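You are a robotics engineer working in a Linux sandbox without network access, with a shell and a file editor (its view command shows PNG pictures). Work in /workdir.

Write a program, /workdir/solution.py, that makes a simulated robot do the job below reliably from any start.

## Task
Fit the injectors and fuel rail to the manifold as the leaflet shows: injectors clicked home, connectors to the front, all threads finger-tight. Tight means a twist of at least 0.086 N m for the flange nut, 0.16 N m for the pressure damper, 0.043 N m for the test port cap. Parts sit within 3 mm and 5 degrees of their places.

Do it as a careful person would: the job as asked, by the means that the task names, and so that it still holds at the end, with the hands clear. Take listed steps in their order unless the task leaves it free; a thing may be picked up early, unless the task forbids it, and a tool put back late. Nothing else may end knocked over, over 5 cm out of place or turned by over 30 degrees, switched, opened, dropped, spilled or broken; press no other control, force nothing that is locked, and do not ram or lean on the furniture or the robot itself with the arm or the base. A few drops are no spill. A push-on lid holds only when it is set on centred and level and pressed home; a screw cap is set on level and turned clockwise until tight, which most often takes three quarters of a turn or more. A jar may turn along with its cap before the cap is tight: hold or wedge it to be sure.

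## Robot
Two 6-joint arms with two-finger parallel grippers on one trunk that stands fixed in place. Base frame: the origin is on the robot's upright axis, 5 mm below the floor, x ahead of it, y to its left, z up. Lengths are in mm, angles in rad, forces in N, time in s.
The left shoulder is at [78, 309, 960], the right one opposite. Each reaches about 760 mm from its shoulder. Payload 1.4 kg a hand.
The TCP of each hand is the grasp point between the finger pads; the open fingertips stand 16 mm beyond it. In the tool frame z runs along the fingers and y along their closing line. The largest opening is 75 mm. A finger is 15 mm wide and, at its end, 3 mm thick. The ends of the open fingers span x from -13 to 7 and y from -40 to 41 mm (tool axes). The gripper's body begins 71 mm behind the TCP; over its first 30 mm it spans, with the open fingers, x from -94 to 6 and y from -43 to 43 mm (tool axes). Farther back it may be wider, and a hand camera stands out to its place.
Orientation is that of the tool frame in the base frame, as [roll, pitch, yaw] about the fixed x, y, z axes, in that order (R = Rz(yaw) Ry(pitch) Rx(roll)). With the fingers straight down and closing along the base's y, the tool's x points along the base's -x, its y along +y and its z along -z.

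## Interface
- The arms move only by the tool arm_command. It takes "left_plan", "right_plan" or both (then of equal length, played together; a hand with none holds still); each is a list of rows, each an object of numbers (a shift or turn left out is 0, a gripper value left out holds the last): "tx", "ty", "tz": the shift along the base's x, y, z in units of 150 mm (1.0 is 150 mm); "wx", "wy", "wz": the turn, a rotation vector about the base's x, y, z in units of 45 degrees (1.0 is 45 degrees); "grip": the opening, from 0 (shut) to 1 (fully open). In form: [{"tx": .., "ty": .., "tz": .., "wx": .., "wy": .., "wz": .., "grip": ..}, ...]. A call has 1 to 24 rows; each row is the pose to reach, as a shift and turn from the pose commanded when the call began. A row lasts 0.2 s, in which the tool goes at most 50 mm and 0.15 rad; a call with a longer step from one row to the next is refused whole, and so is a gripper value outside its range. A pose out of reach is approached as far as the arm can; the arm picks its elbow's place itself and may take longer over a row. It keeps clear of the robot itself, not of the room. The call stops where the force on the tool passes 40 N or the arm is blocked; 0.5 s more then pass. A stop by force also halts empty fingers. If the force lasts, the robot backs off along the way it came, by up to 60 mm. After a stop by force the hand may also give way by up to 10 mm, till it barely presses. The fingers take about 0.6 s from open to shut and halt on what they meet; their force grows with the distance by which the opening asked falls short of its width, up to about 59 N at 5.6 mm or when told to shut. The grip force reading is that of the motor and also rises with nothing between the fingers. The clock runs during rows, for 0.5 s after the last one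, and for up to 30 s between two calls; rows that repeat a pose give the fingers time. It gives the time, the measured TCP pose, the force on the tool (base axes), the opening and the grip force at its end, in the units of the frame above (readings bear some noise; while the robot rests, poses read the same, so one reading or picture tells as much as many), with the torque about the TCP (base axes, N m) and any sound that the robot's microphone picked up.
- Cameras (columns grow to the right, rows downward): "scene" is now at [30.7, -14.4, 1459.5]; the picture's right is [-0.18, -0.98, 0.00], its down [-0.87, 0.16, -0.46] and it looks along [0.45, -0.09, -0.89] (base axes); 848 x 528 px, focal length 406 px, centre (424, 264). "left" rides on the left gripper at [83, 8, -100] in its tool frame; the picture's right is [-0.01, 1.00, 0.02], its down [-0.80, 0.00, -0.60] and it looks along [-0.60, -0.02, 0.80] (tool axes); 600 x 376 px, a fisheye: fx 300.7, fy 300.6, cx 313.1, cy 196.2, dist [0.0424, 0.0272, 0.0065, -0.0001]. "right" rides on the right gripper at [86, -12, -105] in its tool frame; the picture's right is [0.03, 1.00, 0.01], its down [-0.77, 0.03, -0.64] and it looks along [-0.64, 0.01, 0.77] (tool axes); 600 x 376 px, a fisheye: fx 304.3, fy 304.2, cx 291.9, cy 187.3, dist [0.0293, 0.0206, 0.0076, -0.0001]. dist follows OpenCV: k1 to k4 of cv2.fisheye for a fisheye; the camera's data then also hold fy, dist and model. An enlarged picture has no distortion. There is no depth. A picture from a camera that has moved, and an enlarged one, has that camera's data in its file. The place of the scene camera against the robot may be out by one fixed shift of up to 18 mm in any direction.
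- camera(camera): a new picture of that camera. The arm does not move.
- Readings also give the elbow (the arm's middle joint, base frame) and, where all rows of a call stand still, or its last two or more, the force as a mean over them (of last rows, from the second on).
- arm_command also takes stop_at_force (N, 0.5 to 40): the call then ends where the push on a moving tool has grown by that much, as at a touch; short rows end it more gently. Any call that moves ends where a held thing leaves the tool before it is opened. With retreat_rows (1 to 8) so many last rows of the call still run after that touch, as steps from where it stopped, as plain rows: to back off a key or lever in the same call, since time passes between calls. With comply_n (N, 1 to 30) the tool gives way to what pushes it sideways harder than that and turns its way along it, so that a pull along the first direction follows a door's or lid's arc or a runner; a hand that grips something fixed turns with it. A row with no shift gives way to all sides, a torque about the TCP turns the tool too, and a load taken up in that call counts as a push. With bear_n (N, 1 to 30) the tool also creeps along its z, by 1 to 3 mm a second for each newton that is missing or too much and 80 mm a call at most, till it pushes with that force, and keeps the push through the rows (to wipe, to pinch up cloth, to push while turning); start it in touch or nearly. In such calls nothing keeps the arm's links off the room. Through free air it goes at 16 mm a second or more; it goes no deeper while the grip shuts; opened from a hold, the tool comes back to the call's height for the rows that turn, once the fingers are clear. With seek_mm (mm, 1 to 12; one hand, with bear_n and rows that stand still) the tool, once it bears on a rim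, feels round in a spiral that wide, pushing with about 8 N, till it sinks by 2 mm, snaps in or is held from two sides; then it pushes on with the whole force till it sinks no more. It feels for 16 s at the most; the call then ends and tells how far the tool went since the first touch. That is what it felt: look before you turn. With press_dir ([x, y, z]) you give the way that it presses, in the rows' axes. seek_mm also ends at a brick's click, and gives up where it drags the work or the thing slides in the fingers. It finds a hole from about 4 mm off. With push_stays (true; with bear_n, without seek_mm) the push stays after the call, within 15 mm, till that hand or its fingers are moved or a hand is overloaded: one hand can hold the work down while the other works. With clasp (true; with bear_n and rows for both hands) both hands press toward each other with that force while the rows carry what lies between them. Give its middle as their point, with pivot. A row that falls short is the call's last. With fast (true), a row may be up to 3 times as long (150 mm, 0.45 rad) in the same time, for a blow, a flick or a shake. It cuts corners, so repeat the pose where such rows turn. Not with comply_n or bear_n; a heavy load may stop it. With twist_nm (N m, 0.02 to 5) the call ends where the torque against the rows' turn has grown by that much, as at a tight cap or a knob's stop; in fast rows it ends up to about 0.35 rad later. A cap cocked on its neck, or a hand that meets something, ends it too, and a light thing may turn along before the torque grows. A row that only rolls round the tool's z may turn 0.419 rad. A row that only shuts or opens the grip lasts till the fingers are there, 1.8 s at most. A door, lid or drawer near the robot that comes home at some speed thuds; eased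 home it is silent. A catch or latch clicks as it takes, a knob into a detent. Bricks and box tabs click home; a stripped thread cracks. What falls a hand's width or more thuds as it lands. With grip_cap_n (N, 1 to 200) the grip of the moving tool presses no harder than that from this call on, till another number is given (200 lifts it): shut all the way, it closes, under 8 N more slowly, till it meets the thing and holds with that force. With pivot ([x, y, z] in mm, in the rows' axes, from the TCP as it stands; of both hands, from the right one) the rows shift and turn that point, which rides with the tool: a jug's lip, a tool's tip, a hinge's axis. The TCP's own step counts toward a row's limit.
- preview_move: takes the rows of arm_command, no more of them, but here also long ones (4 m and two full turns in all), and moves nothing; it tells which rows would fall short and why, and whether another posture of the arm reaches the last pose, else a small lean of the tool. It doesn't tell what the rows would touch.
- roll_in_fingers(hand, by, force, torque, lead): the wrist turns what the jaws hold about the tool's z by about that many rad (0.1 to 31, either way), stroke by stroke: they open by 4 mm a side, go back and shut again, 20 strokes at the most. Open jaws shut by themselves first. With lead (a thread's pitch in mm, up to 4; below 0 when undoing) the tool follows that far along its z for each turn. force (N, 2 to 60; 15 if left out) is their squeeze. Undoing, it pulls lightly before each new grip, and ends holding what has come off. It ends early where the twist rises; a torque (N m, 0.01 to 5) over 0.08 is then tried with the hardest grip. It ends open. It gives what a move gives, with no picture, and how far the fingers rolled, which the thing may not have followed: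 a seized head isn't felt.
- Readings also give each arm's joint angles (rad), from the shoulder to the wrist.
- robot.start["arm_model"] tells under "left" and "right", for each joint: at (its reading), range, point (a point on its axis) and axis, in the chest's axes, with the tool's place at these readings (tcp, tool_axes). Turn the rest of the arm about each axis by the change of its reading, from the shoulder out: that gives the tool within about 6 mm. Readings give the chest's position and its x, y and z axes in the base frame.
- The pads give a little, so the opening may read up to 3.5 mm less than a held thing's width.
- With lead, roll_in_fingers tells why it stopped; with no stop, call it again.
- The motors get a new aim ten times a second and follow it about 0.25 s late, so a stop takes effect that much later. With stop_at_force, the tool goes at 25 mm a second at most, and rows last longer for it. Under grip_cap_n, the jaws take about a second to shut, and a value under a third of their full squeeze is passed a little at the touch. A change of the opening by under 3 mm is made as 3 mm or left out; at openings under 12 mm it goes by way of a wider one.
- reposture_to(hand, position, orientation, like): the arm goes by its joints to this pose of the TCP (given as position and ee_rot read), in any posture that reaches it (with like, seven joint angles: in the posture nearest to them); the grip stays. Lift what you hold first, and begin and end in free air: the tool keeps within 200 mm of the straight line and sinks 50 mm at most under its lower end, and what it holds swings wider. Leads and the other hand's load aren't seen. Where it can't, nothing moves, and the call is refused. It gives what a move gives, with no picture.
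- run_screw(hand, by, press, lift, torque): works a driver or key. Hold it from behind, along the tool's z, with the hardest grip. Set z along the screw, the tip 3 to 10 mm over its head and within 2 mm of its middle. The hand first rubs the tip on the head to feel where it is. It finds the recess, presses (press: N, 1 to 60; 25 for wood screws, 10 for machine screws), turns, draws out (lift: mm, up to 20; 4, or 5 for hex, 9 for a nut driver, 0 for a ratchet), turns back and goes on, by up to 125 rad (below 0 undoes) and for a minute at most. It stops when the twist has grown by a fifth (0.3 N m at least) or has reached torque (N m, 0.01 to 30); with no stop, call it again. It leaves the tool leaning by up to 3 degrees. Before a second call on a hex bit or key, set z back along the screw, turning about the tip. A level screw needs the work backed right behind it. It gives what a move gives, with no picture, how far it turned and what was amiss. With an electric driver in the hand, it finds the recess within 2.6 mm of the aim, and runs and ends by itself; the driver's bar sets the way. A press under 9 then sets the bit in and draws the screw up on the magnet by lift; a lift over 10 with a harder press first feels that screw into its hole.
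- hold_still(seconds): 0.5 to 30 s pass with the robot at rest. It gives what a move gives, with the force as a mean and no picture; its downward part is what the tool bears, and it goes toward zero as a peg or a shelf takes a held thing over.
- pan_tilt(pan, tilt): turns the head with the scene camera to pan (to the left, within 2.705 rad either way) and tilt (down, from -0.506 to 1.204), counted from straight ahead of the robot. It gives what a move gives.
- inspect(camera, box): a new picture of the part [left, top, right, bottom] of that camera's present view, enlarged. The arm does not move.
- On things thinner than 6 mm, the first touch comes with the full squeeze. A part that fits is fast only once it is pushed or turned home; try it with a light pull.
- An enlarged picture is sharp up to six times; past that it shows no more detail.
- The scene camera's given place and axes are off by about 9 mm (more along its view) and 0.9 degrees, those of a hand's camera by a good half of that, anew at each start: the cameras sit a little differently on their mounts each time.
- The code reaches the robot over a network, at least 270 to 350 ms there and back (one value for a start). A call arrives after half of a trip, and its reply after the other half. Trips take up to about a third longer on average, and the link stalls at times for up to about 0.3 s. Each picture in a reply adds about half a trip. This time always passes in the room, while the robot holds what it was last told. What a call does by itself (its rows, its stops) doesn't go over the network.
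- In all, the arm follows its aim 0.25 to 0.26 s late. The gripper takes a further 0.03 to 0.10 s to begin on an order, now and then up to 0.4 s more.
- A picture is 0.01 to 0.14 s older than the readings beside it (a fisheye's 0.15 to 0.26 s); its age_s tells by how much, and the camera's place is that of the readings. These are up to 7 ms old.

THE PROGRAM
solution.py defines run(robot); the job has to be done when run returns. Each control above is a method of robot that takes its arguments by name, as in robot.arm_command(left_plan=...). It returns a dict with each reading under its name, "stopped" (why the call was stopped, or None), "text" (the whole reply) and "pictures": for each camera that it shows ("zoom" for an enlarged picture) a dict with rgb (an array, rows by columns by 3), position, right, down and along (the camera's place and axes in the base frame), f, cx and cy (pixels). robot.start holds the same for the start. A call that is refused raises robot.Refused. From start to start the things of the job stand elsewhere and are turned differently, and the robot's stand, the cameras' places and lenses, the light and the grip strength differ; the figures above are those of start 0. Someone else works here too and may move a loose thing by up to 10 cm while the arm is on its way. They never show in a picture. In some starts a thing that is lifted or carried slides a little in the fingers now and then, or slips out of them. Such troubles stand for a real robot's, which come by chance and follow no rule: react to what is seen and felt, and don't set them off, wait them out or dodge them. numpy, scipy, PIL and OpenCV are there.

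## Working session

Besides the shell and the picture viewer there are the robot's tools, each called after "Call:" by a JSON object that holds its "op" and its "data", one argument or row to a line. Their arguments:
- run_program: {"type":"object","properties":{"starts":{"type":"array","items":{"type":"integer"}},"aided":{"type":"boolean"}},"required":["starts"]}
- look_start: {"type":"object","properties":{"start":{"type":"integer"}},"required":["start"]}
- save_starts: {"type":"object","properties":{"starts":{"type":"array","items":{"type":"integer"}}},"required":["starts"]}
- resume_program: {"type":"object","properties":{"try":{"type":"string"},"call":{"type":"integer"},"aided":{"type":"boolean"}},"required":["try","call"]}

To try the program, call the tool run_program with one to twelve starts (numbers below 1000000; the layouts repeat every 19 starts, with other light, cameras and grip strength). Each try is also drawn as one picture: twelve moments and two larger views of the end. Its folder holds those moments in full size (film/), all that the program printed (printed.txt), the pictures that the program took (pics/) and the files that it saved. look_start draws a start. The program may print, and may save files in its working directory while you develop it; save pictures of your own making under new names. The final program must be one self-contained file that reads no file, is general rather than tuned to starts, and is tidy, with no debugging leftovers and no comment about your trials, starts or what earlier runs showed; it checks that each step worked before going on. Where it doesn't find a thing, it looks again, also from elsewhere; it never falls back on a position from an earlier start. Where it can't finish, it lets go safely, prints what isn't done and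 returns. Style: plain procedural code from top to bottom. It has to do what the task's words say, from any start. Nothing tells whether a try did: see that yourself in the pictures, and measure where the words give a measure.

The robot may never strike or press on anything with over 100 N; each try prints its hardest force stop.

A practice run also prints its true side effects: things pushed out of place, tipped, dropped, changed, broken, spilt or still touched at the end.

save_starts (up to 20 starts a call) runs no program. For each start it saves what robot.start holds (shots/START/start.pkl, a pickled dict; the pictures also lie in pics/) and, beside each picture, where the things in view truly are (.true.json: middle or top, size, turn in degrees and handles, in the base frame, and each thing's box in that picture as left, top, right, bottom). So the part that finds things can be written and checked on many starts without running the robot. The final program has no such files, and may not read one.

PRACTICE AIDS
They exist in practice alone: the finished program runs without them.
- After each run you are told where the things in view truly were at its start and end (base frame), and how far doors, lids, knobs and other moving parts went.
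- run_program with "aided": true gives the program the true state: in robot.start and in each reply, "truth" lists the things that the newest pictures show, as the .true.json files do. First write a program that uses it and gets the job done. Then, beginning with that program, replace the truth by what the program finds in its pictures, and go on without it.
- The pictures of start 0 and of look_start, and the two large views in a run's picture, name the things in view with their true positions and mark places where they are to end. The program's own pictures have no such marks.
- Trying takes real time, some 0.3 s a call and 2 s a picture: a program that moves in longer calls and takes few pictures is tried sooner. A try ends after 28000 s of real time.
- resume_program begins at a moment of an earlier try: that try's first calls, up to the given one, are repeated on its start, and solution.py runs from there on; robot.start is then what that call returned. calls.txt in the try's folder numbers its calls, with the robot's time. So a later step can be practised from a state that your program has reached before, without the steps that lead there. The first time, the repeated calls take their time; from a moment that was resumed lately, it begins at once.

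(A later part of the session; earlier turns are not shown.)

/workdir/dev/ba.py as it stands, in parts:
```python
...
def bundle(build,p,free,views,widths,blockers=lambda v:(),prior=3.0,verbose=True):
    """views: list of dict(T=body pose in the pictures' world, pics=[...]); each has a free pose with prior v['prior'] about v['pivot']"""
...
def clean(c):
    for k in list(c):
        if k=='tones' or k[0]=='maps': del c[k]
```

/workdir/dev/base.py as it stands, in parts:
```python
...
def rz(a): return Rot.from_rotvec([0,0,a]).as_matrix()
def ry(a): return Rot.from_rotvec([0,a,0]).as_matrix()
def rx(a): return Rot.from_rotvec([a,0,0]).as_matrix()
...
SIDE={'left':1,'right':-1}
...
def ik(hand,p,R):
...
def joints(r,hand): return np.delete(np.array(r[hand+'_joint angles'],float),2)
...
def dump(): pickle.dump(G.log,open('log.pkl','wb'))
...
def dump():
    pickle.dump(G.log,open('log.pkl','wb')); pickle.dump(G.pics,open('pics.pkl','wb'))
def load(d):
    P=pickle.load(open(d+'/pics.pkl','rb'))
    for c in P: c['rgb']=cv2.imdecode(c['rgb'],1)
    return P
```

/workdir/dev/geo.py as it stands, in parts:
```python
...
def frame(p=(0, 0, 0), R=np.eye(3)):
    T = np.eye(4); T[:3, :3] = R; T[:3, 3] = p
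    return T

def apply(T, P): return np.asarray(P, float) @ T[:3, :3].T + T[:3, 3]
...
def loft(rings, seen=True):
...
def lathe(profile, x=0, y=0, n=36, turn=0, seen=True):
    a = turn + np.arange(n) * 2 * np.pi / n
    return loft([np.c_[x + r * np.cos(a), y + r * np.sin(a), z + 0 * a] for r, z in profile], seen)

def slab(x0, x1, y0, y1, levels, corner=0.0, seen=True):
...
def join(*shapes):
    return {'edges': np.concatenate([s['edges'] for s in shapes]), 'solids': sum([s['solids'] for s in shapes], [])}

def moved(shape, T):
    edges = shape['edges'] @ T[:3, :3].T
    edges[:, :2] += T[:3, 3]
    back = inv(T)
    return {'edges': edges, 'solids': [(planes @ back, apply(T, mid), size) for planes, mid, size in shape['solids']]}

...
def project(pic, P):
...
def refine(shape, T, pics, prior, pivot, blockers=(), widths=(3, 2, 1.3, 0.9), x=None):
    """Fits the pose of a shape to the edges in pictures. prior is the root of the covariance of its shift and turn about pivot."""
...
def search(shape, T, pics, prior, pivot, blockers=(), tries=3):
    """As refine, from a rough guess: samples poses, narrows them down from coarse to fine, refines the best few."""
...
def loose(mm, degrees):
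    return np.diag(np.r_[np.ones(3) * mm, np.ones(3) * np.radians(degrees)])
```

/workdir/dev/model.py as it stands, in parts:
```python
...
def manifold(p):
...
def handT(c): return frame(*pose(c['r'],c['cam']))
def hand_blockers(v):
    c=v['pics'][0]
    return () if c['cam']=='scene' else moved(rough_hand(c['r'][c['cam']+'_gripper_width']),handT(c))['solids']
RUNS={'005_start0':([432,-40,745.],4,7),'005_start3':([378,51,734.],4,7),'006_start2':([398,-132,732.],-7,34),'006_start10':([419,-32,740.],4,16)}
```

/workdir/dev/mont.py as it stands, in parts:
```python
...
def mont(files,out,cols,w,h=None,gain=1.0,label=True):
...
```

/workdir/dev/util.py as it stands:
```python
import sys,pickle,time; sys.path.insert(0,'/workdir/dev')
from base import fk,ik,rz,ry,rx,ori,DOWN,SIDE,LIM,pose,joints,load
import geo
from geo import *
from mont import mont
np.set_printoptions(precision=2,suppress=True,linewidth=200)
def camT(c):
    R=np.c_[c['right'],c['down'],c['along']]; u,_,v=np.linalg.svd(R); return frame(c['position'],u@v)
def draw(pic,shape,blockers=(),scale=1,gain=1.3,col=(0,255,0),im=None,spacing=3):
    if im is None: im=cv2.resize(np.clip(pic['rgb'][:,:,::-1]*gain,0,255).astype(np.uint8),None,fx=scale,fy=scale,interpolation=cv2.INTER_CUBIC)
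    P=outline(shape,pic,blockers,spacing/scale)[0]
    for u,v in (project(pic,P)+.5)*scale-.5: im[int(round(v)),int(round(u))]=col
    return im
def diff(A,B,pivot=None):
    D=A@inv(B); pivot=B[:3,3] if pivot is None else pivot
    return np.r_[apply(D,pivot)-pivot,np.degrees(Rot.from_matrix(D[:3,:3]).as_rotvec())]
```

View /workdir/pics/v.png

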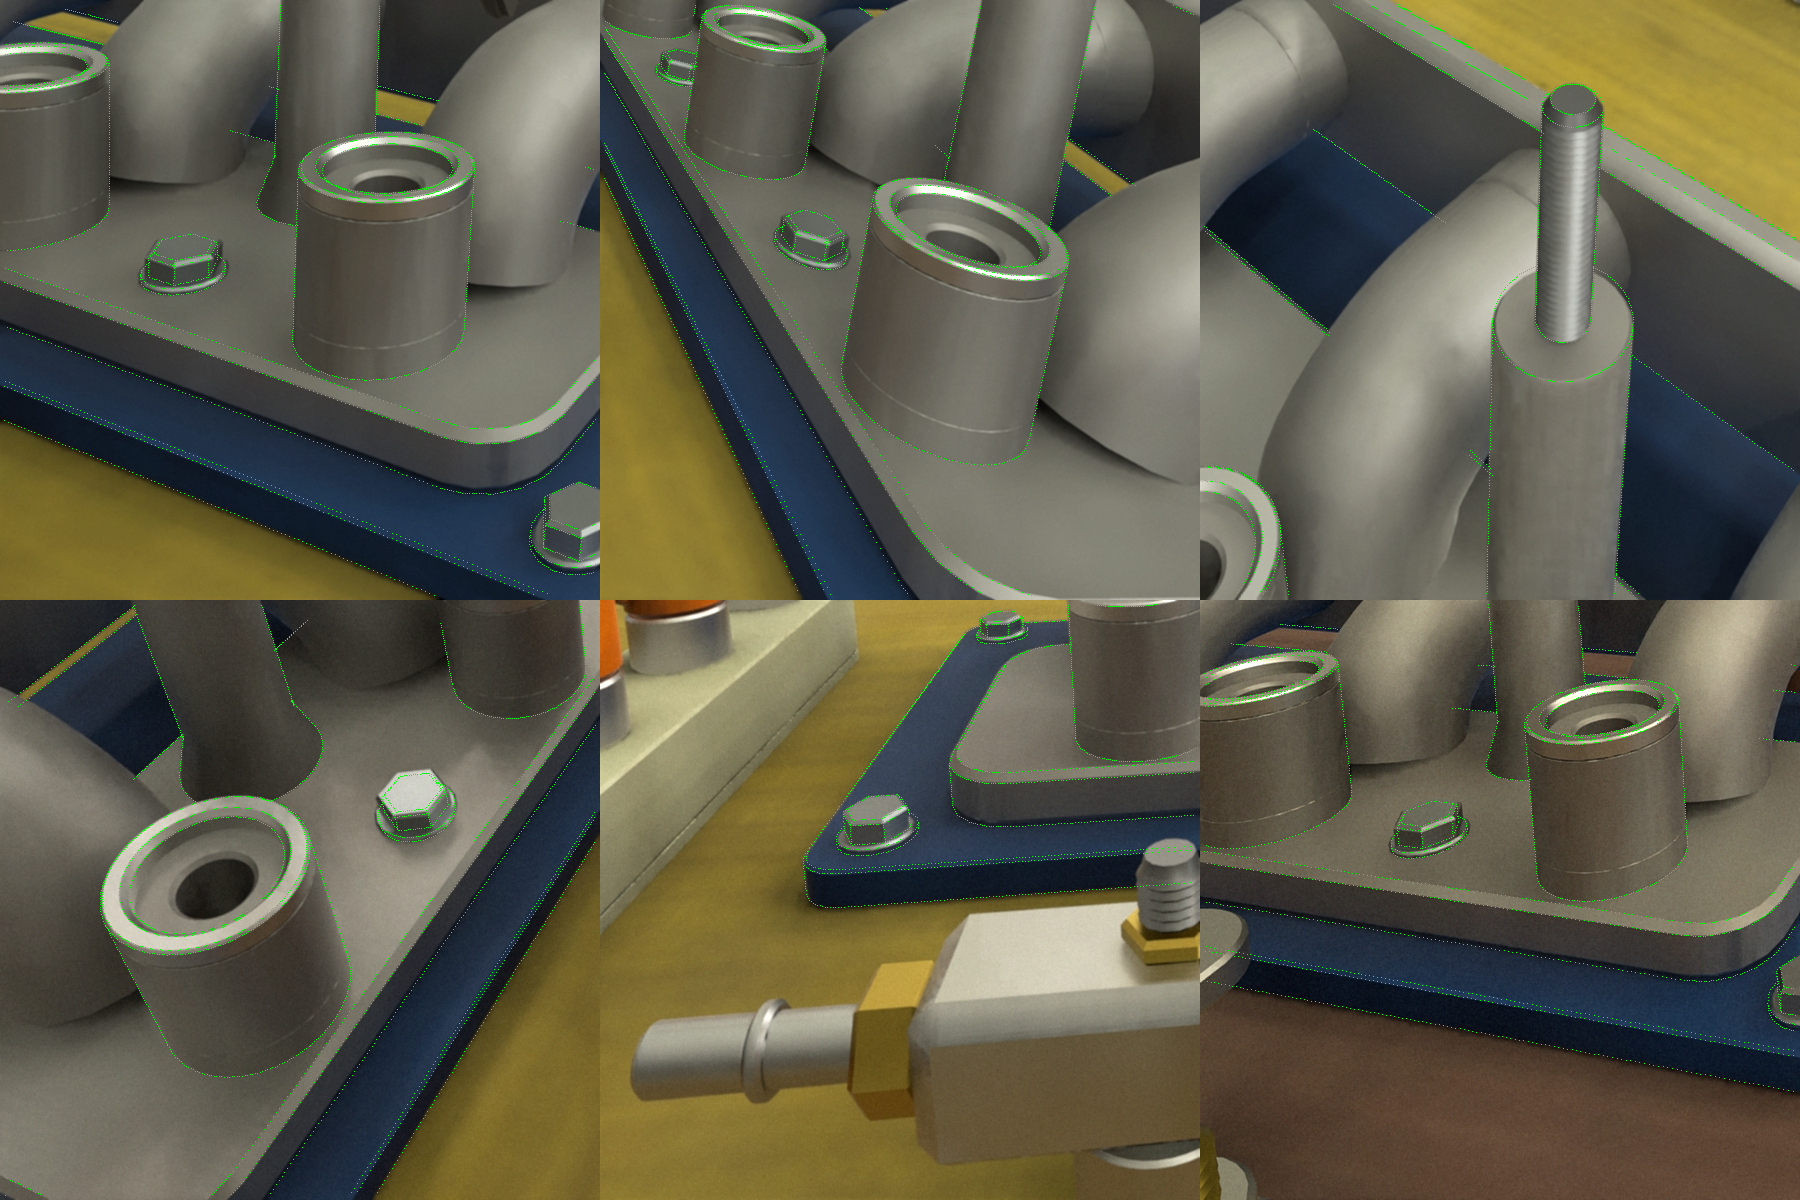

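```bash
cd /workdir; cat >> dev/model.py <<'EOF'
def bar(profile,x=0,z=0,n=24,turn=0):
    """lathe about y"""
    return moved(lathe(profile,0,0,n,turn),frame([x,0,z],rx(-np.pi/2)))
PR=dict(X=-94,Y=-10,Z=5,w=11,z0=13,z1=35,c=2.5,l=158,e=3.5,cr=11,ch=11,tz0=26,tz1=31,tr=12,tw=16,hr=4.5,dy=-133,dr=7,dz=47,dc=1.2,wr=10.5,wz=37,ty=133,pr=3.9,pz=47,pc=1.2,xr=6.9,xz=37.5,ir=4.5,il=191,nr=8.5,nl=164)
def rail(p,place=True):
    g=type('P',(),p); zc=(g.z0+g.z1)/2
    def ring(y,i):
        a,b,c=g.w-i,(g.z1-g.z0)/2-i,g.c*(.5 if i else 1)
        return [(x,y,zc+z) for x,z in [(a,b-c),(a,c-b),(a-c,-b),(c-a,-b),(-a,c-b),(-a,b-c),(c-a,b),(a-c,b)]]
    parts=[loft([ring(-g.l,g.c),ring(g.e-g.l,0),ring(g.l-g.e,0),ring(g.l,g.c)])]
    parts+=[lathe([(g.cr,0),(g.cr,g.ch)],0,k*88) for k in (-1.5,-.5,.5,1.5)]
    for s in (-1,1):
        a=np.linspace(-1.43,1.43,13); o=[(g.w,-g.tw)]+list(zip(38+g.tr*np.cos(a),g.tr*np.sin(a)))+[(g.w,g.tw)]
        parts.append(loft([[(x,s*88+y,z) for x,y in o] for z in (g.tz0,g.tz1)]))
        parts.append(lathe([(g.hr,g.tz1-.5),(g.hr,g.tz1)],38,s*88,24)); parts[-1]['edges']=parts[-1]['edges'][24:48]
    parts+=[lathe([(g.wr,g.z1),(g.wr,g.wz)],0,g.dy),lathe([(g.dr,g.wz),(g.dr,g.dz-g.dc),(g.dr-g.dc,g.dz)],0,g.dy)]
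    parts+=[lathe([(g.xr,g.z1),(g.xr,g.xz)],0,g.ty,6,np.pi/2),lathe([(g.pr,g.xz),(g.pr,g.pz-g.pc),(g.pr-g.pc,g.pz)],0,g.ty,24)]
    parts+=[bar([(g.nr,g.l),(g.nr,g.nl)],0,zc,6),bar([(g.ir,g.nl),(g.ir,g.il)],0,zc)]
    S=join(*parts)
    return moved(S,frame([g.X,g.Y,g.Z])) if place else S
PK=dict(x0=-62,x1=122,y0=237,y1=272,h=22,t=1.5,c=4,sx0=-117,sx1=-71,sy0=-85,sy1=65,sh=2.5)
def rack(p):
    g=type('P',(),p)
    return join(slab(g.x0,g.x1,g.y0,g.y1,[(0,0),(g.t,g.h)],g.c),slab(g.sx0,g.sx1,g.sy0,g.sy1,[(0,0),(0,g.sh)]))
EOF
cat > dev/m5.py <<'EOF'
from model import *
from ba import *
p,views=pickle.load(open('dev/ba2.pkl','rb'))
k=88/87; p={a:b*k for a,b in p.items()}; p.update(pitch=88,sy=88,rx=27,rr=18,rz=48,rR=30)
for v in views:
    C=v['pics'][0]['T']; X=inv(v['T'])@C; X[:3,3]*=k; v['T']=C@inv(X)
pickle.dump((p,views),open('dev/ba3.pkl','wb'))
S=manifold(p)
for run in RUNS:
    R=rail(PR); out=[]
    for v in views:
        if v['run']==run and v['pics'][0]['cam']!='scene' and v['i']%5==0:
            T,q,n=search(R,v['T'],v['pics'][:1],loose([4,4,2],[0,0,.5]),v['T'][:3,3],hand_blockers(v))
            if n>200: out.append(np.r_[diff(inv(v['T'])@T,np.eye(4)),q])
    print(run,np.median(out,0),np.std(out,0))
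ims=[]
for v in views:
    if (v['run'],v['i']) in [('006_start2',i) for i in (49,117,109,55,113,115,127,71,125)]+[('006_start10',i) for i in (121,)]+[('005_start0',1)]:
        im=None
        c=v['pics'][1] if v['i']>1 else v['pics'][5]
        ims.append(draw(c,moved(join(rail(PR),rack(PK)),v['T']),hand_blockers(v),spacing=2)[::-1,::-1]); print(v['i'])
mont(ims[:8],'pics/v.png',4,450,450)
EOF
time python3 dev/m5.py
```

```text
005_start0 [-12.36   0.01   0.66   0.     0.    -0.03   0.41] [0.63 1.28 0.61 0.01 0.   0.14 0.04]
005_start3 [-11.38  -1.13   0.36  -0.     0.    -0.13   0.42] [0.62 1.25 0.69 0.01 0.01 0.11 0.04]
006_start2 [-10.67   0.01  -2.64   0.    -0.    -0.02   0.36] [7.07 0.78 1.72 0.   0.   0.14 0.07]
006_start10 [-12.18  -2.     0.7   -0.     0.    -0.02   0.43] [0.51 0.81 1.12 0.01 0.   0.22 0.06]
1
71
109
113
115
125
121
real	0m4.727s
user	0m7.504s
sys	0m0.747s
```

View /workdir/pics/v.png

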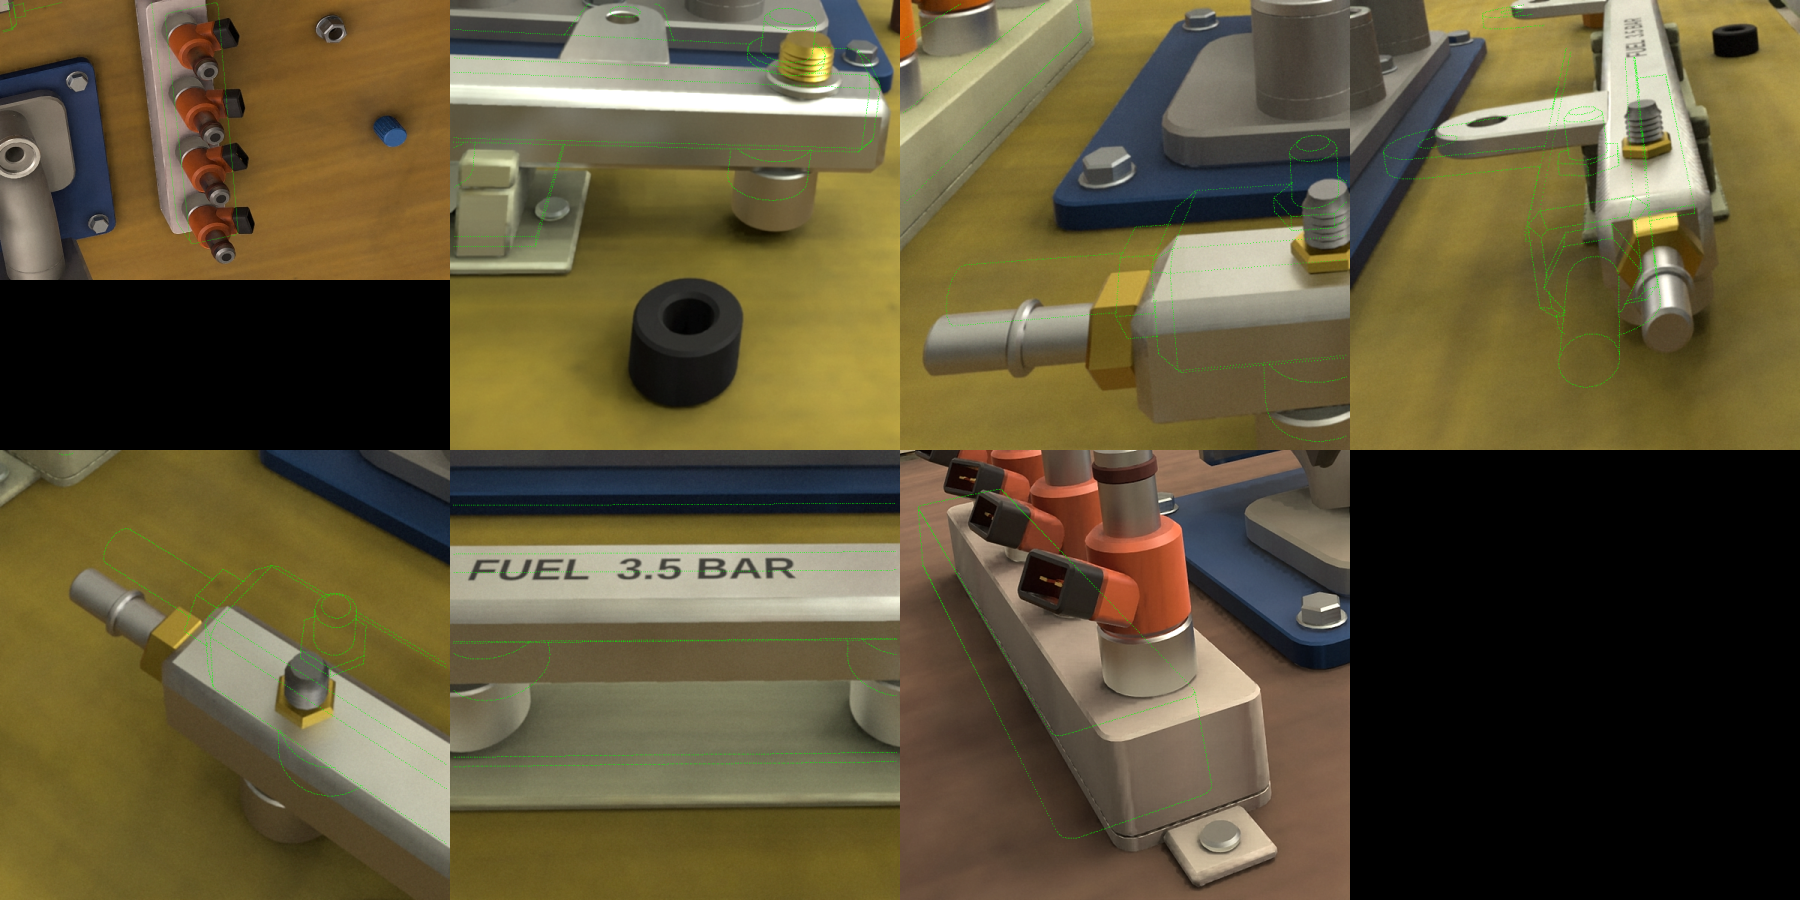

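```bash
cd /workdir; cat > dev/m5.py <<'EOF'
from model import *
from ba import *
p,views=pickle.load(open('dev/ba3.pkl','rb'))
PR.update(X=-106,Y=-10,z0=14,z1=36,wz=38,xz=38.5,tz0=27,tz1=32); PK.update(x0=-73,x1=108,y0=227,y1=263,sx0=-129,sx1=-83,sy0=-88,sy1=68)
S=manifold(p)
v0=[v for v in views if v['i']==1]
def sub(q,pre): return {k[2:]:v for k,v in q.items() if k[:2]==pre}
def build(q): return join(manifold(sub(q,'m_')),rail(sub(q,'r_')),rack(sub(q,'k_')))
q={**{'m_'+k:v for k,v in p.items()},**{'r_'+k:v for k,v in PR.items()},**{'k_'+k:v for k,v in PK.items()}}
near=[v for v in views if v['run'][:3]=='006' or v['i']==1 or v['i']%6==0]
for v in near: v['prior']=loose(.01,.003)
q=bundle(build,q,['r_X','r_Y','k_x0','k_x1','k_y0','k_y1','k_h','k_sx0','k_sx1','k_sy0','k_sy1'],near[::2],[8,6,4,3],hand_blockers,prior=3,verbose=False)
free=[k for k in q if k[0]!='m' and k!='r_Z']
q=bundle(build,q,free,near,[4,3,3,2],hand_blockers,prior=.5,verbose=False)
for v in near: v['prior']=loose(3,1)
q=bundle(build,q,free,near,[2,2,1.5,1],hand_blockers,prior=.5,verbose=False)
for pre in('r_','k_'): print('dict('+', '.join(f'{k}={v:.2f}' for k,v in sub(q,pre).items())+')')
pickle.dump((q,views),open('dev/ba4.pkl','wb'))
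ims=[]; S=build(q)
for v in views:
    if (v['run'],v['i']) in [('006_start2',i) for i in (49,51,117,109,57,113,115,71)]+[('006_start10',i) for i in (121,31)]:
        ims.append(draw(v['pics'][1],moved(S,v['T']),hand_blockers(v),spacing=2)[::-1,::-1]); print(v['i'])
mont(ims[:8],'pics/v.png',4,450,450)
EOF
time python3 dev/m5.py
```

```text
dict(X=-106.16, Y=-9.96, Z=5.00, w=11.05, z0=14.47, z1=34.54, c=3.02, l=158.11, e=3.04, cr=10.89, ch=12.83, tz0=28.86, tz1=33.74, tr=11.99, tw=13.86, hr=4.60, dy=-135.95, dr=6.84, dz=46.47, dc=1.33, wr=9.55, wz=37.94, ty=131.02, pr=3.78, pz=46.27, pc=1.01, xr=6.83, xz=38.40, ir=4.01, il=188.40, nr=8.01, nl=164.38)
dict(x0=-71.25, x1=108.71, y0=226.73, y1=263.18, h=23.53, t=0.18, c=5.32, sx0=-126.50, sx1=-80.93, sy0=-92.85, sy1=74.08, sh=1.77)
51
57
71
109
113
115
121
real	1m44.070s
user	1m52.456s
sys	0m0.411s
```

View /workdir/pics/v.png

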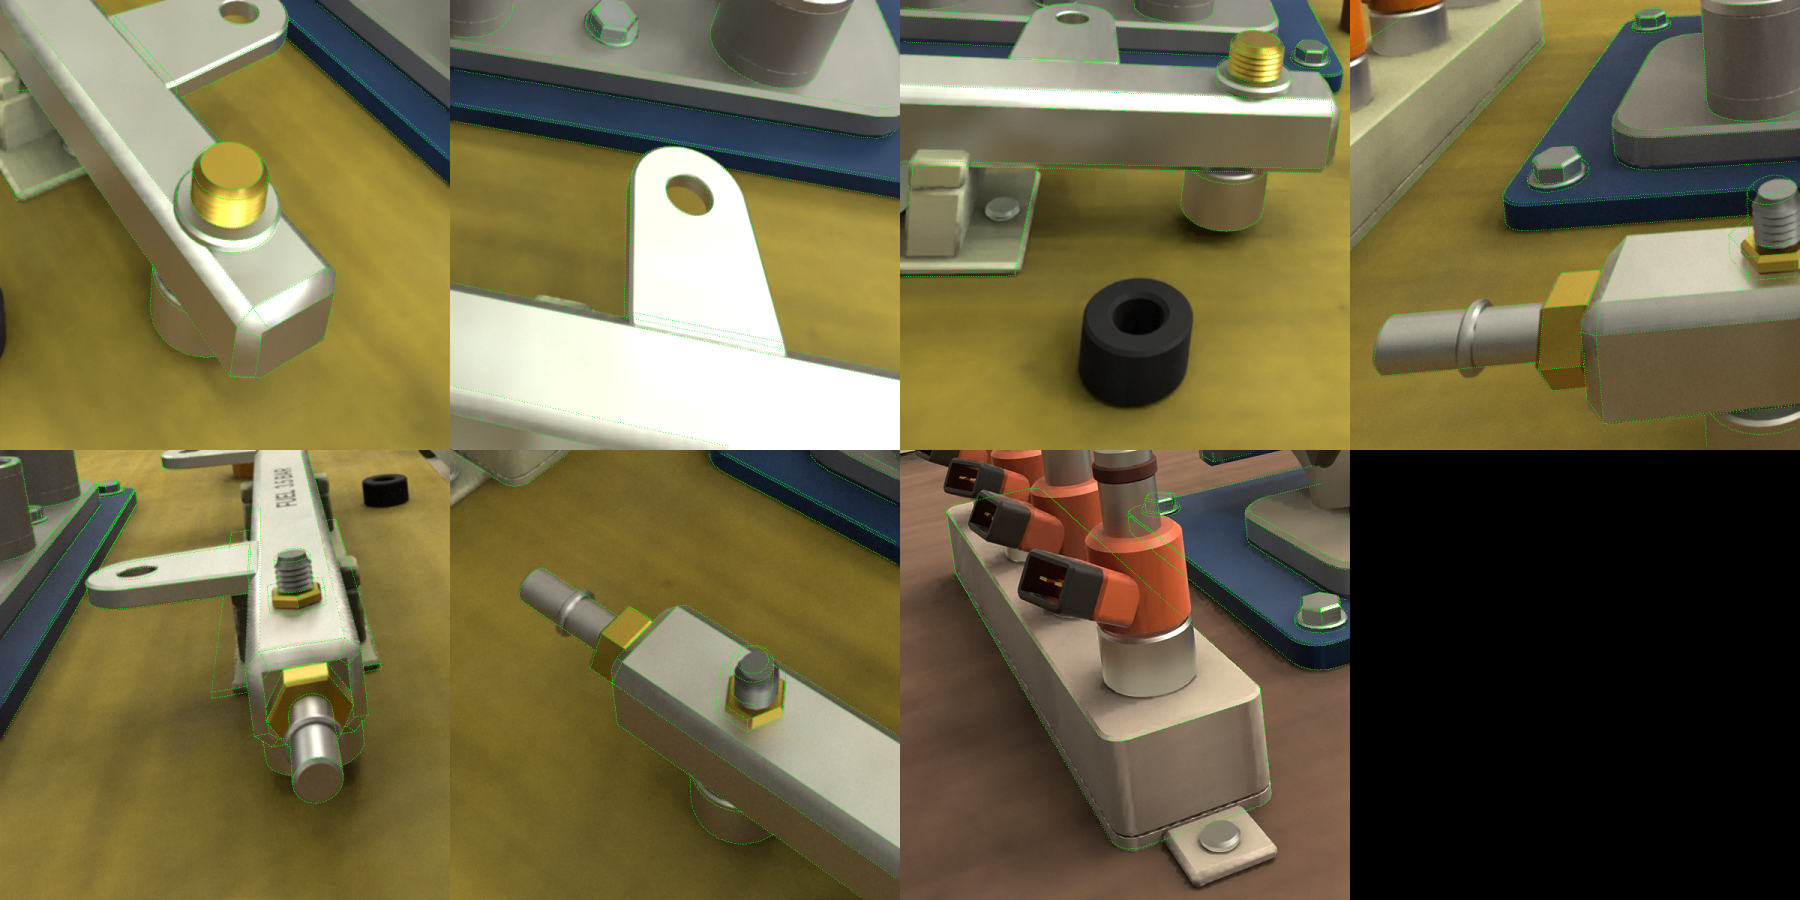

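```bash
cd /workdir; sed -i 's/0,g.ty,6,np.pi\/2)/0,g.ty,6)/' dev/model.py
cat >> dev/model.py <<'EOF'
def sub(q,pre): return {k[2:]:v for k,v in q.items() if k[:2]==pre}
def build(q): return join(manifold(sub(q,'m_')),rail(sub(q,'r_')),rack(sub(q,'k_')))
def N(p): return type('P',(),p)
def seal(p):
    g=N(p); return lathe([(g.r-g.b,0),(g.r,g.b),(g.r,g.h-g.c),(g.r-g.c,g.h),(g.i+g.d,g.h),(g.i,g.h-g.d)])
def cap(p):
    g=N(p); return lathe([(g.r,0),(g.r,g.h-g.c),(g.r-g.c,g.h)])
def nut(p):
    g=N(p); return join(lathe([(g.r,0),(g.r,g.f)]),lathe([(g.x,g.f),(g.x,g.h-g.c),(g.x-g.c,g.h)],n=6),lathe([(g.i,g.h-.1),(g.i,g.h)],n=24))
def damper(p):
    g=N(p); return join(lathe([(g.x,0),(g.x,g.z1)],n=6),lathe([(g.r1,g.z1),(g.r1,g.z2),(g.r2,g.z2),(g.r2,g.z3),(g.r3,g.z3+g.s),(g.r3,g.z4),(g.r4,g.h)]))
def injector(p):
    g=N(p)
    body=lathe([(g.r0-1,0),(g.r0,1.5),(g.r0,g.z1),(g.r1,g.z1),(g.r1,g.z2),(g.r2,g.z2),(g.r2,g.z3),(g.r3,g.z4),(g.r4,g.z4),(g.r4,g.z5),(g.r5,g.z5),(g.r5,g.z6),(g.r4,g.z6),(g.r4,g.z7),(g.r6,g.h),(g.r7,g.h),(g.r7-.1,g.h-.2)])
    T=frame([0,0,g.cz],ry(-g.ca/20))
    return join(body,moved(slab(8,g.l0,-g.w0,g.w0,[(0,-g.h0),(0,g.h0)]),T),moved(slab(g.l0,g.l1,-g.w1,g.w1,[(0,-g.h1),(0,g.h1)]),T))
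PARTS={'injector seal':(seal,dict(r=11,h=12,b=.8,c=.8,i=5,d=1)),'rail spacer':(seal,dict(r=9.3,h=25,b=.8,c=.8,i=4.5,d=1)),'test port cap':(cap,dict(r=7.3,h=16,c=.8)),
 'flange nut':(nut,dict(r=8.5,f=1.8,x=7.5,h=10.5,c=.8,i=4.4)),'pressure damper':(damper,dict(x=11,z1=12,r1=18,z2=20,r2=19.5,z3=23,r3=18,s=.5,z4=34,r4=14,h=38)),
 'orange injector':(injector,dict(r0=4.5,z1=19,r1=9.5,z2=30,r2=10.3,z3=50,r3=8,z4=53,r4=5.8,z5=64,r5=6.6,z6=67,z7=71.5,r6=4.4,h=74,r7=2.6,cz=35,ca=9,l0=18,l1=27,w0=6,h0=4.5,w1=7,h1=5.5))}
EOF
cat > dev/m6.py <<'EOF'
from model import *
from ba import *
import json,re
q,views=pickle.load(open('dev/ba4.pkl','rb'))
q.update(r_ty=130,r_pz=45,r_xz=37,r_xr=6.5,k_sx1=-85.5,k_t=.2)
near=[v for v in views if v['run'][:3]=='006' and v['pics'][1].get('target',[0,0])[1]>80 and v['pics'][1]['target'][1]<190 or v['i']==1]
q=bundle(build,q,['r_ty','r_pz','r_xz','r_xr','r_pr','r_pc','r_dy','r_dz'],near,[3,2,2,1.5,1],hand_blockers,prior=.5,verbose=False); print({k:round(float(q[k]),2) for k in ['r_ty','r_pz','r_xz','r_xr','r_pr','r_pc','r_dy','r_dz']})
S=build(q); views=[v for v in views if v['run'][:3]=='005']
for run,(o,yaw,i0) in list(RUNS.items())[2:]:
    P=load('runs/'+run)
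    for c in P: c['T']=camT(c)
    M=frame(np.array(o)+rz(np.radians(yaw))@[86.6,-5.2,0],rz(np.radians(yaw)))
    for i in range(i0,len(P),2):
        v=dict(pics=P[i:i+2],pivot=P[i]['T'][:3,3],prior=loose(10,2),run=run,M=M,i=i+1)
        T,qq,n=search(S,M,[P[i]],loose(10,2.5),P[i]['T'][:3,3],hand_blockers(v))
        T,q2,n=refine(S,T,P[i:i+2],loose(2,.5),P[i]['T'][:3,3],hand_blockers(v),widths=(2,1.5,1))
        print(f'{qq:.2f}',end=' '); v['T']=T; v['q']=qq
        views.append(v); clean(P[i]); clean(P[i+1])
for v in views:
    for c in v['pics']: clean(c)
    o,yaw,_=RUNS[v['run']]; v['M']=frame(np.array(o)+rz(np.radians(yaw))@[86.6,-5.2,0],rz(np.radians(yaw)))
pickle.dump((q,views),open('dev/ba5.pkl','wb'))
EOF
cat > dev/m7.py <<'EOF'
from model import *
from ba import *
import json
q,views=pickle.load(open('dev/ba5.pkl','rb')); ims=[]; res={}
for name,(fn,p) in PARTS.items():
    S=fn(p); V=[]; seen={}
    for v in views:
        if v['run'][:3]!='006' or v['q']<.38: continue
        c=v['pics'][1]
        for t in c['r']['truth'] if 0 else json.load(open(f"shots/{v['run'][9:]}/pics/000_scene.true.json"))['things']:
            if t['name']!=name: continue
            C=apply(inv(v['M']),t['centre']); yaw=np.radians(t['yaw']-RUNS[v['run']][1]); W=frame([C[0],C[1],-.5],rz(yaw))
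            if np.linalg.norm(C[:2]-c['target'][:2]-[-12,-7])>12: continue
            if name=='orange injector':
                W=frame([C[0],C[1],4.5],rz(yaw-np.pi/2))@frame([-8,0,0])
                if t['tilt']: W=frame([C[0],C[1],10],rz(np.radians(-132+7-90+180+180))@rx(np.pi/2))@frame([-8,0,-37])
            T=v['T']@W; piv=apply(T,[0,0,p['h']/2]); A=np.kron(np.eye(2),v['T'][:3,:3])
            pr=A@(loose([2.5,2.5,.5],[.2,.2,8]) if not t['tilt'] else loose([4,4,1],[8,8,8]))
            T,qq,n=search(S,T,[c],pr,piv,hand_blockers(v))
            seen.setdefault((v['run'],tuple(t['centre'])),[]).append(np.r_[diff(inv(v['T'])@T,W),qq])
            V.append(dict(T=T,pics=[c],pivot=piv,prior=A@loose([.3,.3,.3],[.3,.3,1] if not t['tilt'] else 1)))
    for k,a in seen.items(): print(name,k,len(a),np.median(a,0),np.std(a,0)[:3])
    p=bundle(fn,p,[k for k in p],V,[5,4,3,3,2,2,1.5,1.5,1],hand_blockers,prior=.7,verbose=False)
    print('dict('+', '.join(f'{k}={v:.2f}' for k,v in p.items())+')'); res[name]=p
    for v in (V[:1] if name!='orange injector' else V[::max(1,len(V)//4)][:5]):
        c=v['pics'][0]; u,w=project(c,v['pivot'])[0].astype(int); r=int(c['f']*(p['h']*.55+8)/np.linalg.norm(v['pivot']-c['T'][:3,3]))
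        im=cv2.copyMakeBorder(draw(c,moved(fn(p),v['T']),spacing=2),400,400,400,400,0)
        ims.append(im[400+w-r:400+w+r,400+u-r:400+u+r][::-1,::-1])
mont(ims,'pics/v.png',5,360,360); pickle.dump(res,open('dev/parts.pkl','wb'))
EOF
python3 dev/m6.py; echo; python3 dev/m7.py
```

```text
{'r_ty': 130.05, 'r_pz': 45.54, 'r_xz': 37.13, 'r_xr': 6.38, 'r_pr': 3.87, 'r_pc': 0.95, 'r_dy': -136.0, 'r_dz': 46.28}
0.50 0.45 0.46 0.47 0.55 0.42 0.44 0.46 0.48 0.48 0.49 0.52 0.37 0.43 0.37 0.29 0.46 0.49 0.47 0.49 0.50 0.52 0.39 0.40 0.44 0.49 0.45 0.43 0.41 0.41 0.42 0.47 0.48 0.51 0.54 0.51 0.57 0.46 0.51 0.45 0.53 0.46 0.46 0.55 0.46 0.52 0.44 0.57 0.38 0.34 0.39 0.33 0.42 0.46 0.40 0.45 0.39 0.38 0.42 0.45 0.54 0.50 0.52 0.53 0.54 0.47 0.47 0.46 0.56 0.59 0.51 0.58 0.44 0.48 0.45 0.47 0.42 0.39 0.46 0.43 0.39 0.51 0.42 0.43 0.45 0.42 0.46 0.50 0.55 0.61 0.51 0.62 0.65 0.56 0.56 0.52 0.56 0.52 0.55 0.64 0.59 0.62 0.35 0.49 0.49 0.61 0.45 0.53 0.50 0.49 0.36 0.47 0.53 0.54 0.42 0.55 
injector seal ('006_start2', (323.0, -443.0, 738.0)) 1 [-2.26  0.82  0.38  0.08 -0.01 -1.13  0.63] [0. 0. 0.]
injector seal ('006_start2', (317.0, -249.0, 738.0)) 4 [-0.44  0.83  0.3  -0.   -0.02  1.55  0.6 ] [0.34 0.42 0.17]
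injector seal ('006_start2', (504.0, 194.0, 738.0)) 2 [ 1.96 -1.62 -0.41 -0.13 -0.02  0.07  0.63] [0.18 1.88 0.58]
injector seal ('006_start10', (536.0, -239.0, 746.0)) 4 [-0.82 -0.41  0.21 -0.   -0.   -0.53  0.58] [0.1  0.28 0.21]
injector seal ('006_start10', (348.0, 184.0, 746.0)) 4 [ 0.28  0.44  0.53 -0.05 -0.03 -0.69  0.65] [0.51 0.22 0.21]
injector seal ('006_start10', (357.0, 289.0, 746.0)) 3 [ 0.34  0.5   0.69 -0.06 -0.03 -0.37  0.63] [0.68 0.51 0.29]
dict(r=10.94, h=11.94, b=0.49, c=0.72, i=5.19, d=0.92)
rail spacer ('006_start2', (362.0, -502.0, 744.0)) 4 [-3.75  0.83  1.07  0.04  0.01  0.14  0.53] [0.87 1.33 0.64]
rail spacer ('006_start2', (493.0, -368.0, 744.0)) 4 [-1.07 -0.79  0.34  0.13 -0.01  0.03  0.51] [0.15 0.42 0.54]
rail spacer ('006_start10', (474.0, -375.0, 752.0)) 4 [-0.32  0.3   1.06  0.03 -0.03  1.6   0.6 ] [0.81 0.61 0.34]
dict(r=9.41, h=25.16, b=0.42, c=0.72, i=4.46, d=1.03)
test port cap ('006_start2', (456.0, 207.0, 740.0)) 3 [ 1.33  0.34  0.23 -0.14  0.03 -1.36  0.57] [1.19 1.12 0.34]
dict(r=7.36, h=15.73, c=0.72)
flange nut ('006_start10', (419.0, -341.0, 745.0)) 4 [-0.05  0.98 -0.02  0.01 -0.    3.04  0.36] [0.23 0.43 0.16]
dict(r=8.48, f=2.14, x=7.54, h=10.77, c=0.85, i=4.69)
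pressure damper ('006_start2', (367.0, -366.0, 751.0)) 4 [-1.02  1.16 -1.13  0.04 -0.02 -0.26  0.29] [0.37 0.65 0.35]
pressure damper ('006_start10', (470.0, -290.0, 759.0)) 4 [-0.35  0.56 -1.11 -0.07  0.03 -4.04  0.28] [0.3  0.25 0.07]
dict(x=11.87, z1=13.16, r1=18.01, z2=19.80, r2=19.60, z3=23.29, r3=17.56, s=0.54, z4=33.30, r4=14.08, h=37.42)
orange injector ('006_start2', (507.0, 105.0, 774.0)) 2 [ 2.73 -1.52  0.48  0.   -0.07 -0.3   0.27] [0.49 0.24 0.28]
orange injector ('006_start2', (406.0, 130.0, 741.0)) 4 [-1.64  1.82  0.18 -1.24  0.48 -1.86  0.12] [1.16 1.92 4.73]
orange injector ('006_start10', (482.0, 221.0, 782.0)) 1 [ 1.24 -1.56  0.06 -0.04 -0.03 -2.96  0.25] [0. 0. 0.]
orange injector ('006_start10', (435.0, 217.0, 782.0)) 4 [ 1.82 -1.24  0.46 -0.03  0.   -1.8   0.26] [0.34 0.71 0.4 ]
dict(r0=4.65, z1=18.27, r1=10.11, z2=31.33, r2=10.59, z3=50.70, r3=9.08, z4=52.27, r4=6.26, z5=64.54, r5=6.96, z6=67.30, z7=70.77, r6=5.10, h=72.45, r7=3.03, cz=35.72, ca=9.77, l0=17.15, l1=27.54, w0=6.49, h0=3.88, w1=7.43, h1=4.78)
```

View /workdir/pics/v.png

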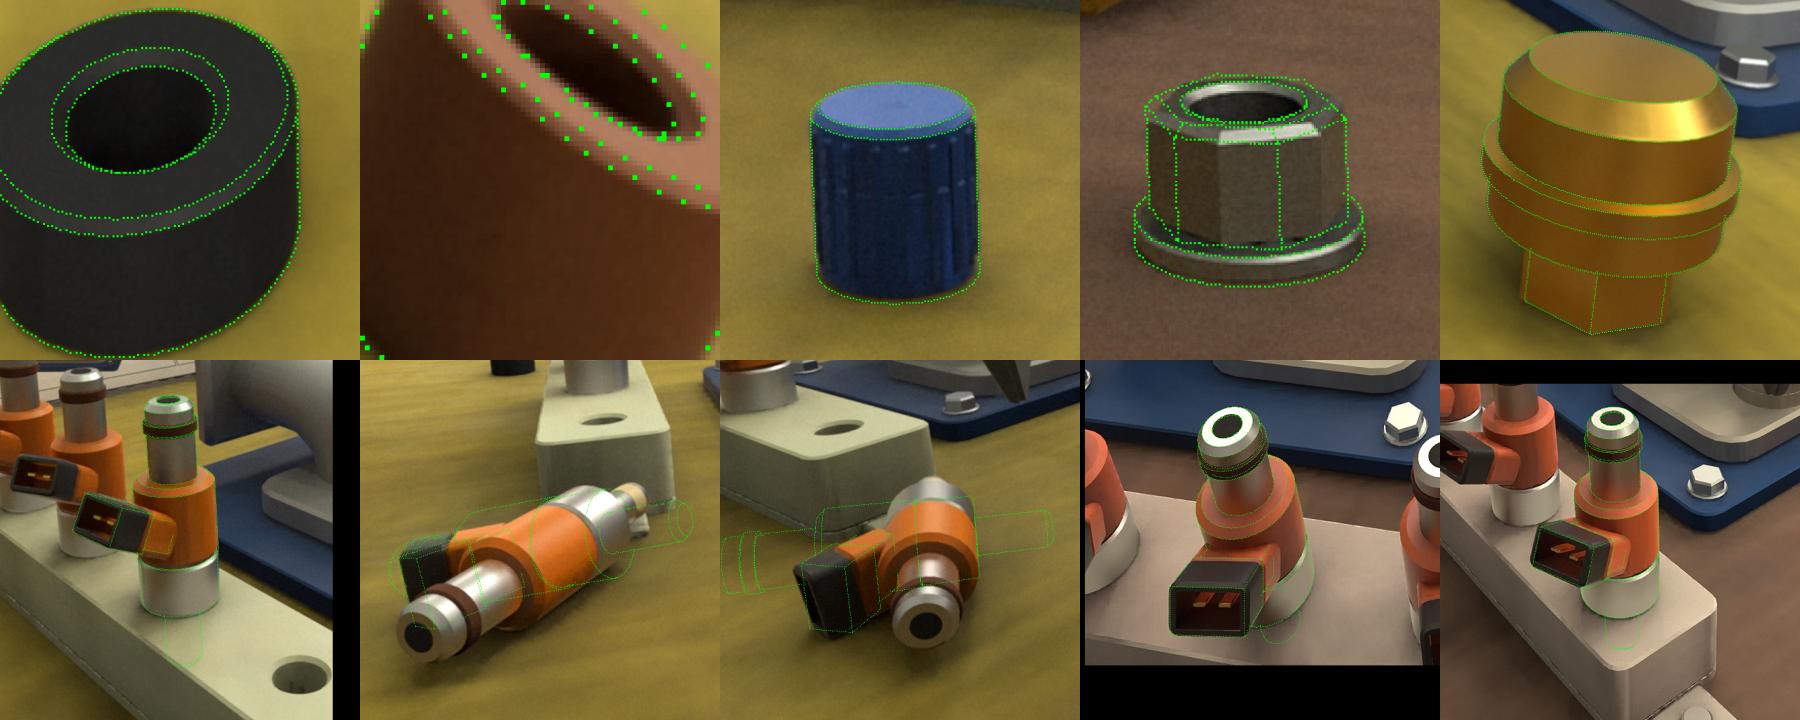

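```bash
cd /workdir; sed -i 's/(g.x-g.c,g.h)\],n=6)/(g.x-g.c,g.h)],n=6,turn=np.pi\/6)/' dev/model.py
sed -i "s/rz(np.radians(-132+7-90+180+180))@rx(np.pi\/2))/rz(np.radians(-125))@ry(-np.pi\/2)@rz(0)@np.eye(3) if 0 else np.c_[rz(np.radians(-35))@[0,1,0],rz(np.radians(-35))@[0,0,-1],rz(np.radians(-35))@[-1,0,0]])/" dev/m7.py
sed -i "s/^for name,(fn,p) in PARTS.items():/old=pickle.load(open('dev\/parts.pkl','rb'))\nfor name,(fn,p) in list(PARTS.items())[3::2]:\n    p=old[name]; res=old/" dev/m7.py
python3 dev/m7.py | grep -v "^orange injector ('006_start10"
cat > dev/k1.py <<'EOF'
from model import *
from scipy.optimize import least_squares
q,views=pickle.load(open('dev/ba5.pkl','rb'))
D=[]
for v in views:
    c=v['pics'][0]
    if c['cam']=='scene' or v['q']<.43: continue
    D.append(dict(run=v['run'],hand=c['cam'],q=joints(c['r'],c['cam']),X=inv(handT(c))@c['T'],Z=inv(v['T'])@c['T'],M=v['M'],H=handT(c),F=c['r'][c['cam']+'_ft_force'],tq=c['r'][c['cam']+'_ft_torque'],i=v['i']))
pickle.dump(D,open('dev/kin.pkl','wb'))
for run in RUNS:
  for h in SIDE:
    d=[x for x in D if x['run']==run and x['hand']==h]
    E=np.array([ik(h,*(lambda T:(T[:3,3],T[:3,:3]))(x['M']@x['Z']@inv(x['X'])))-x['q'] for x in d if ik(h,*(lambda T:(T[:3,3],T[:3,:3]))(x['M']@x['Z']@inv(x['X']))) is not None])
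    print(run,h,len(d),np.degrees(E.mean(0)),np.degrees(E.std(0)))
EOF
python3 dev/k1.py
```

```text
flange nut ('006_start10', (419.0, -341.0, 745.0)) 4 [-0.21  1.06  0.03  0.    0.02 -0.1   0.64] [0.7  0.67 0.15]
dict(r=8.73, f=2.22, x=7.53, h=10.66, c=0.80, i=4.74)
orange injector ('006_start2', (507.0, 105.0, 774.0)) 2 [ 3.23 -1.87  0.23 -0.1   0.08  0.01  0.55] [1.08 0.53 0.02]
orange injector ('006_start2', (406.0, 130.0, 741.0)) 4 [ 1.08  0.08 -0.71 -5.97  3.59  0.15  0.48] [0.47 0.36 0.33]
dict(r0=4.93, z1=18.46, r1=10.41, z2=31.75, r2=10.58, z3=50.67, r3=9.05, z4=52.19, r4=6.26, z5=64.57, r5=6.98, z6=67.32, z7=70.72, r6=5.06, h=72.35, r7=3.02, cz=35.89, ca=9.69, l0=17.48, l1=27.61, w0=7.88, h0=4.09, w1=7.27, h1=4.84)
005_start0 left 18 [ 0.32 -3.12  4.92 -3.56  0.22  1.4 ] [0.72 0.77 1.51 1.   0.6  0.51]
005_start0 right 17 [-1.54  1.62 -1.76  3.15 -0.74 -0.09] [0.23 1.11 1.8  0.77 0.25 0.23]
005_start3 left 18 [ 0.34  3.76 -3.24  2.95  2.17 -2.77] [0.73 0.43 1.37 1.12 0.17 0.84]
005_start3 right 18 [-1.57  2.77 -2.52  3.5  -1.53 -2.5 ] [0.2  0.82 1.48 0.91 0.19 0.24]
006_start2 left 19 [ 0.04  1.24  0.98 -3.97 -0.28 -0.96] [0.73 1.06 1.92 1.12 0.3  0.91]
006_start2 right 21 [ 1.62  1.55 -0.71 -0.39  0.85 -1.11] [0.99 1.6  1.73 1.   0.66 1.04]
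006_start10 left 25 [-1.49  3.12 -3.88  3.83 -2.98 -2.58] [0.94 1.28 2.13 1.41 0.7  1.04]
006_start10 right 21 [-1.66 -0.02 -1.25  4.62 -1.23  0.92] [1.16 1.27 2.04 1.21 0.46 1.31]
```

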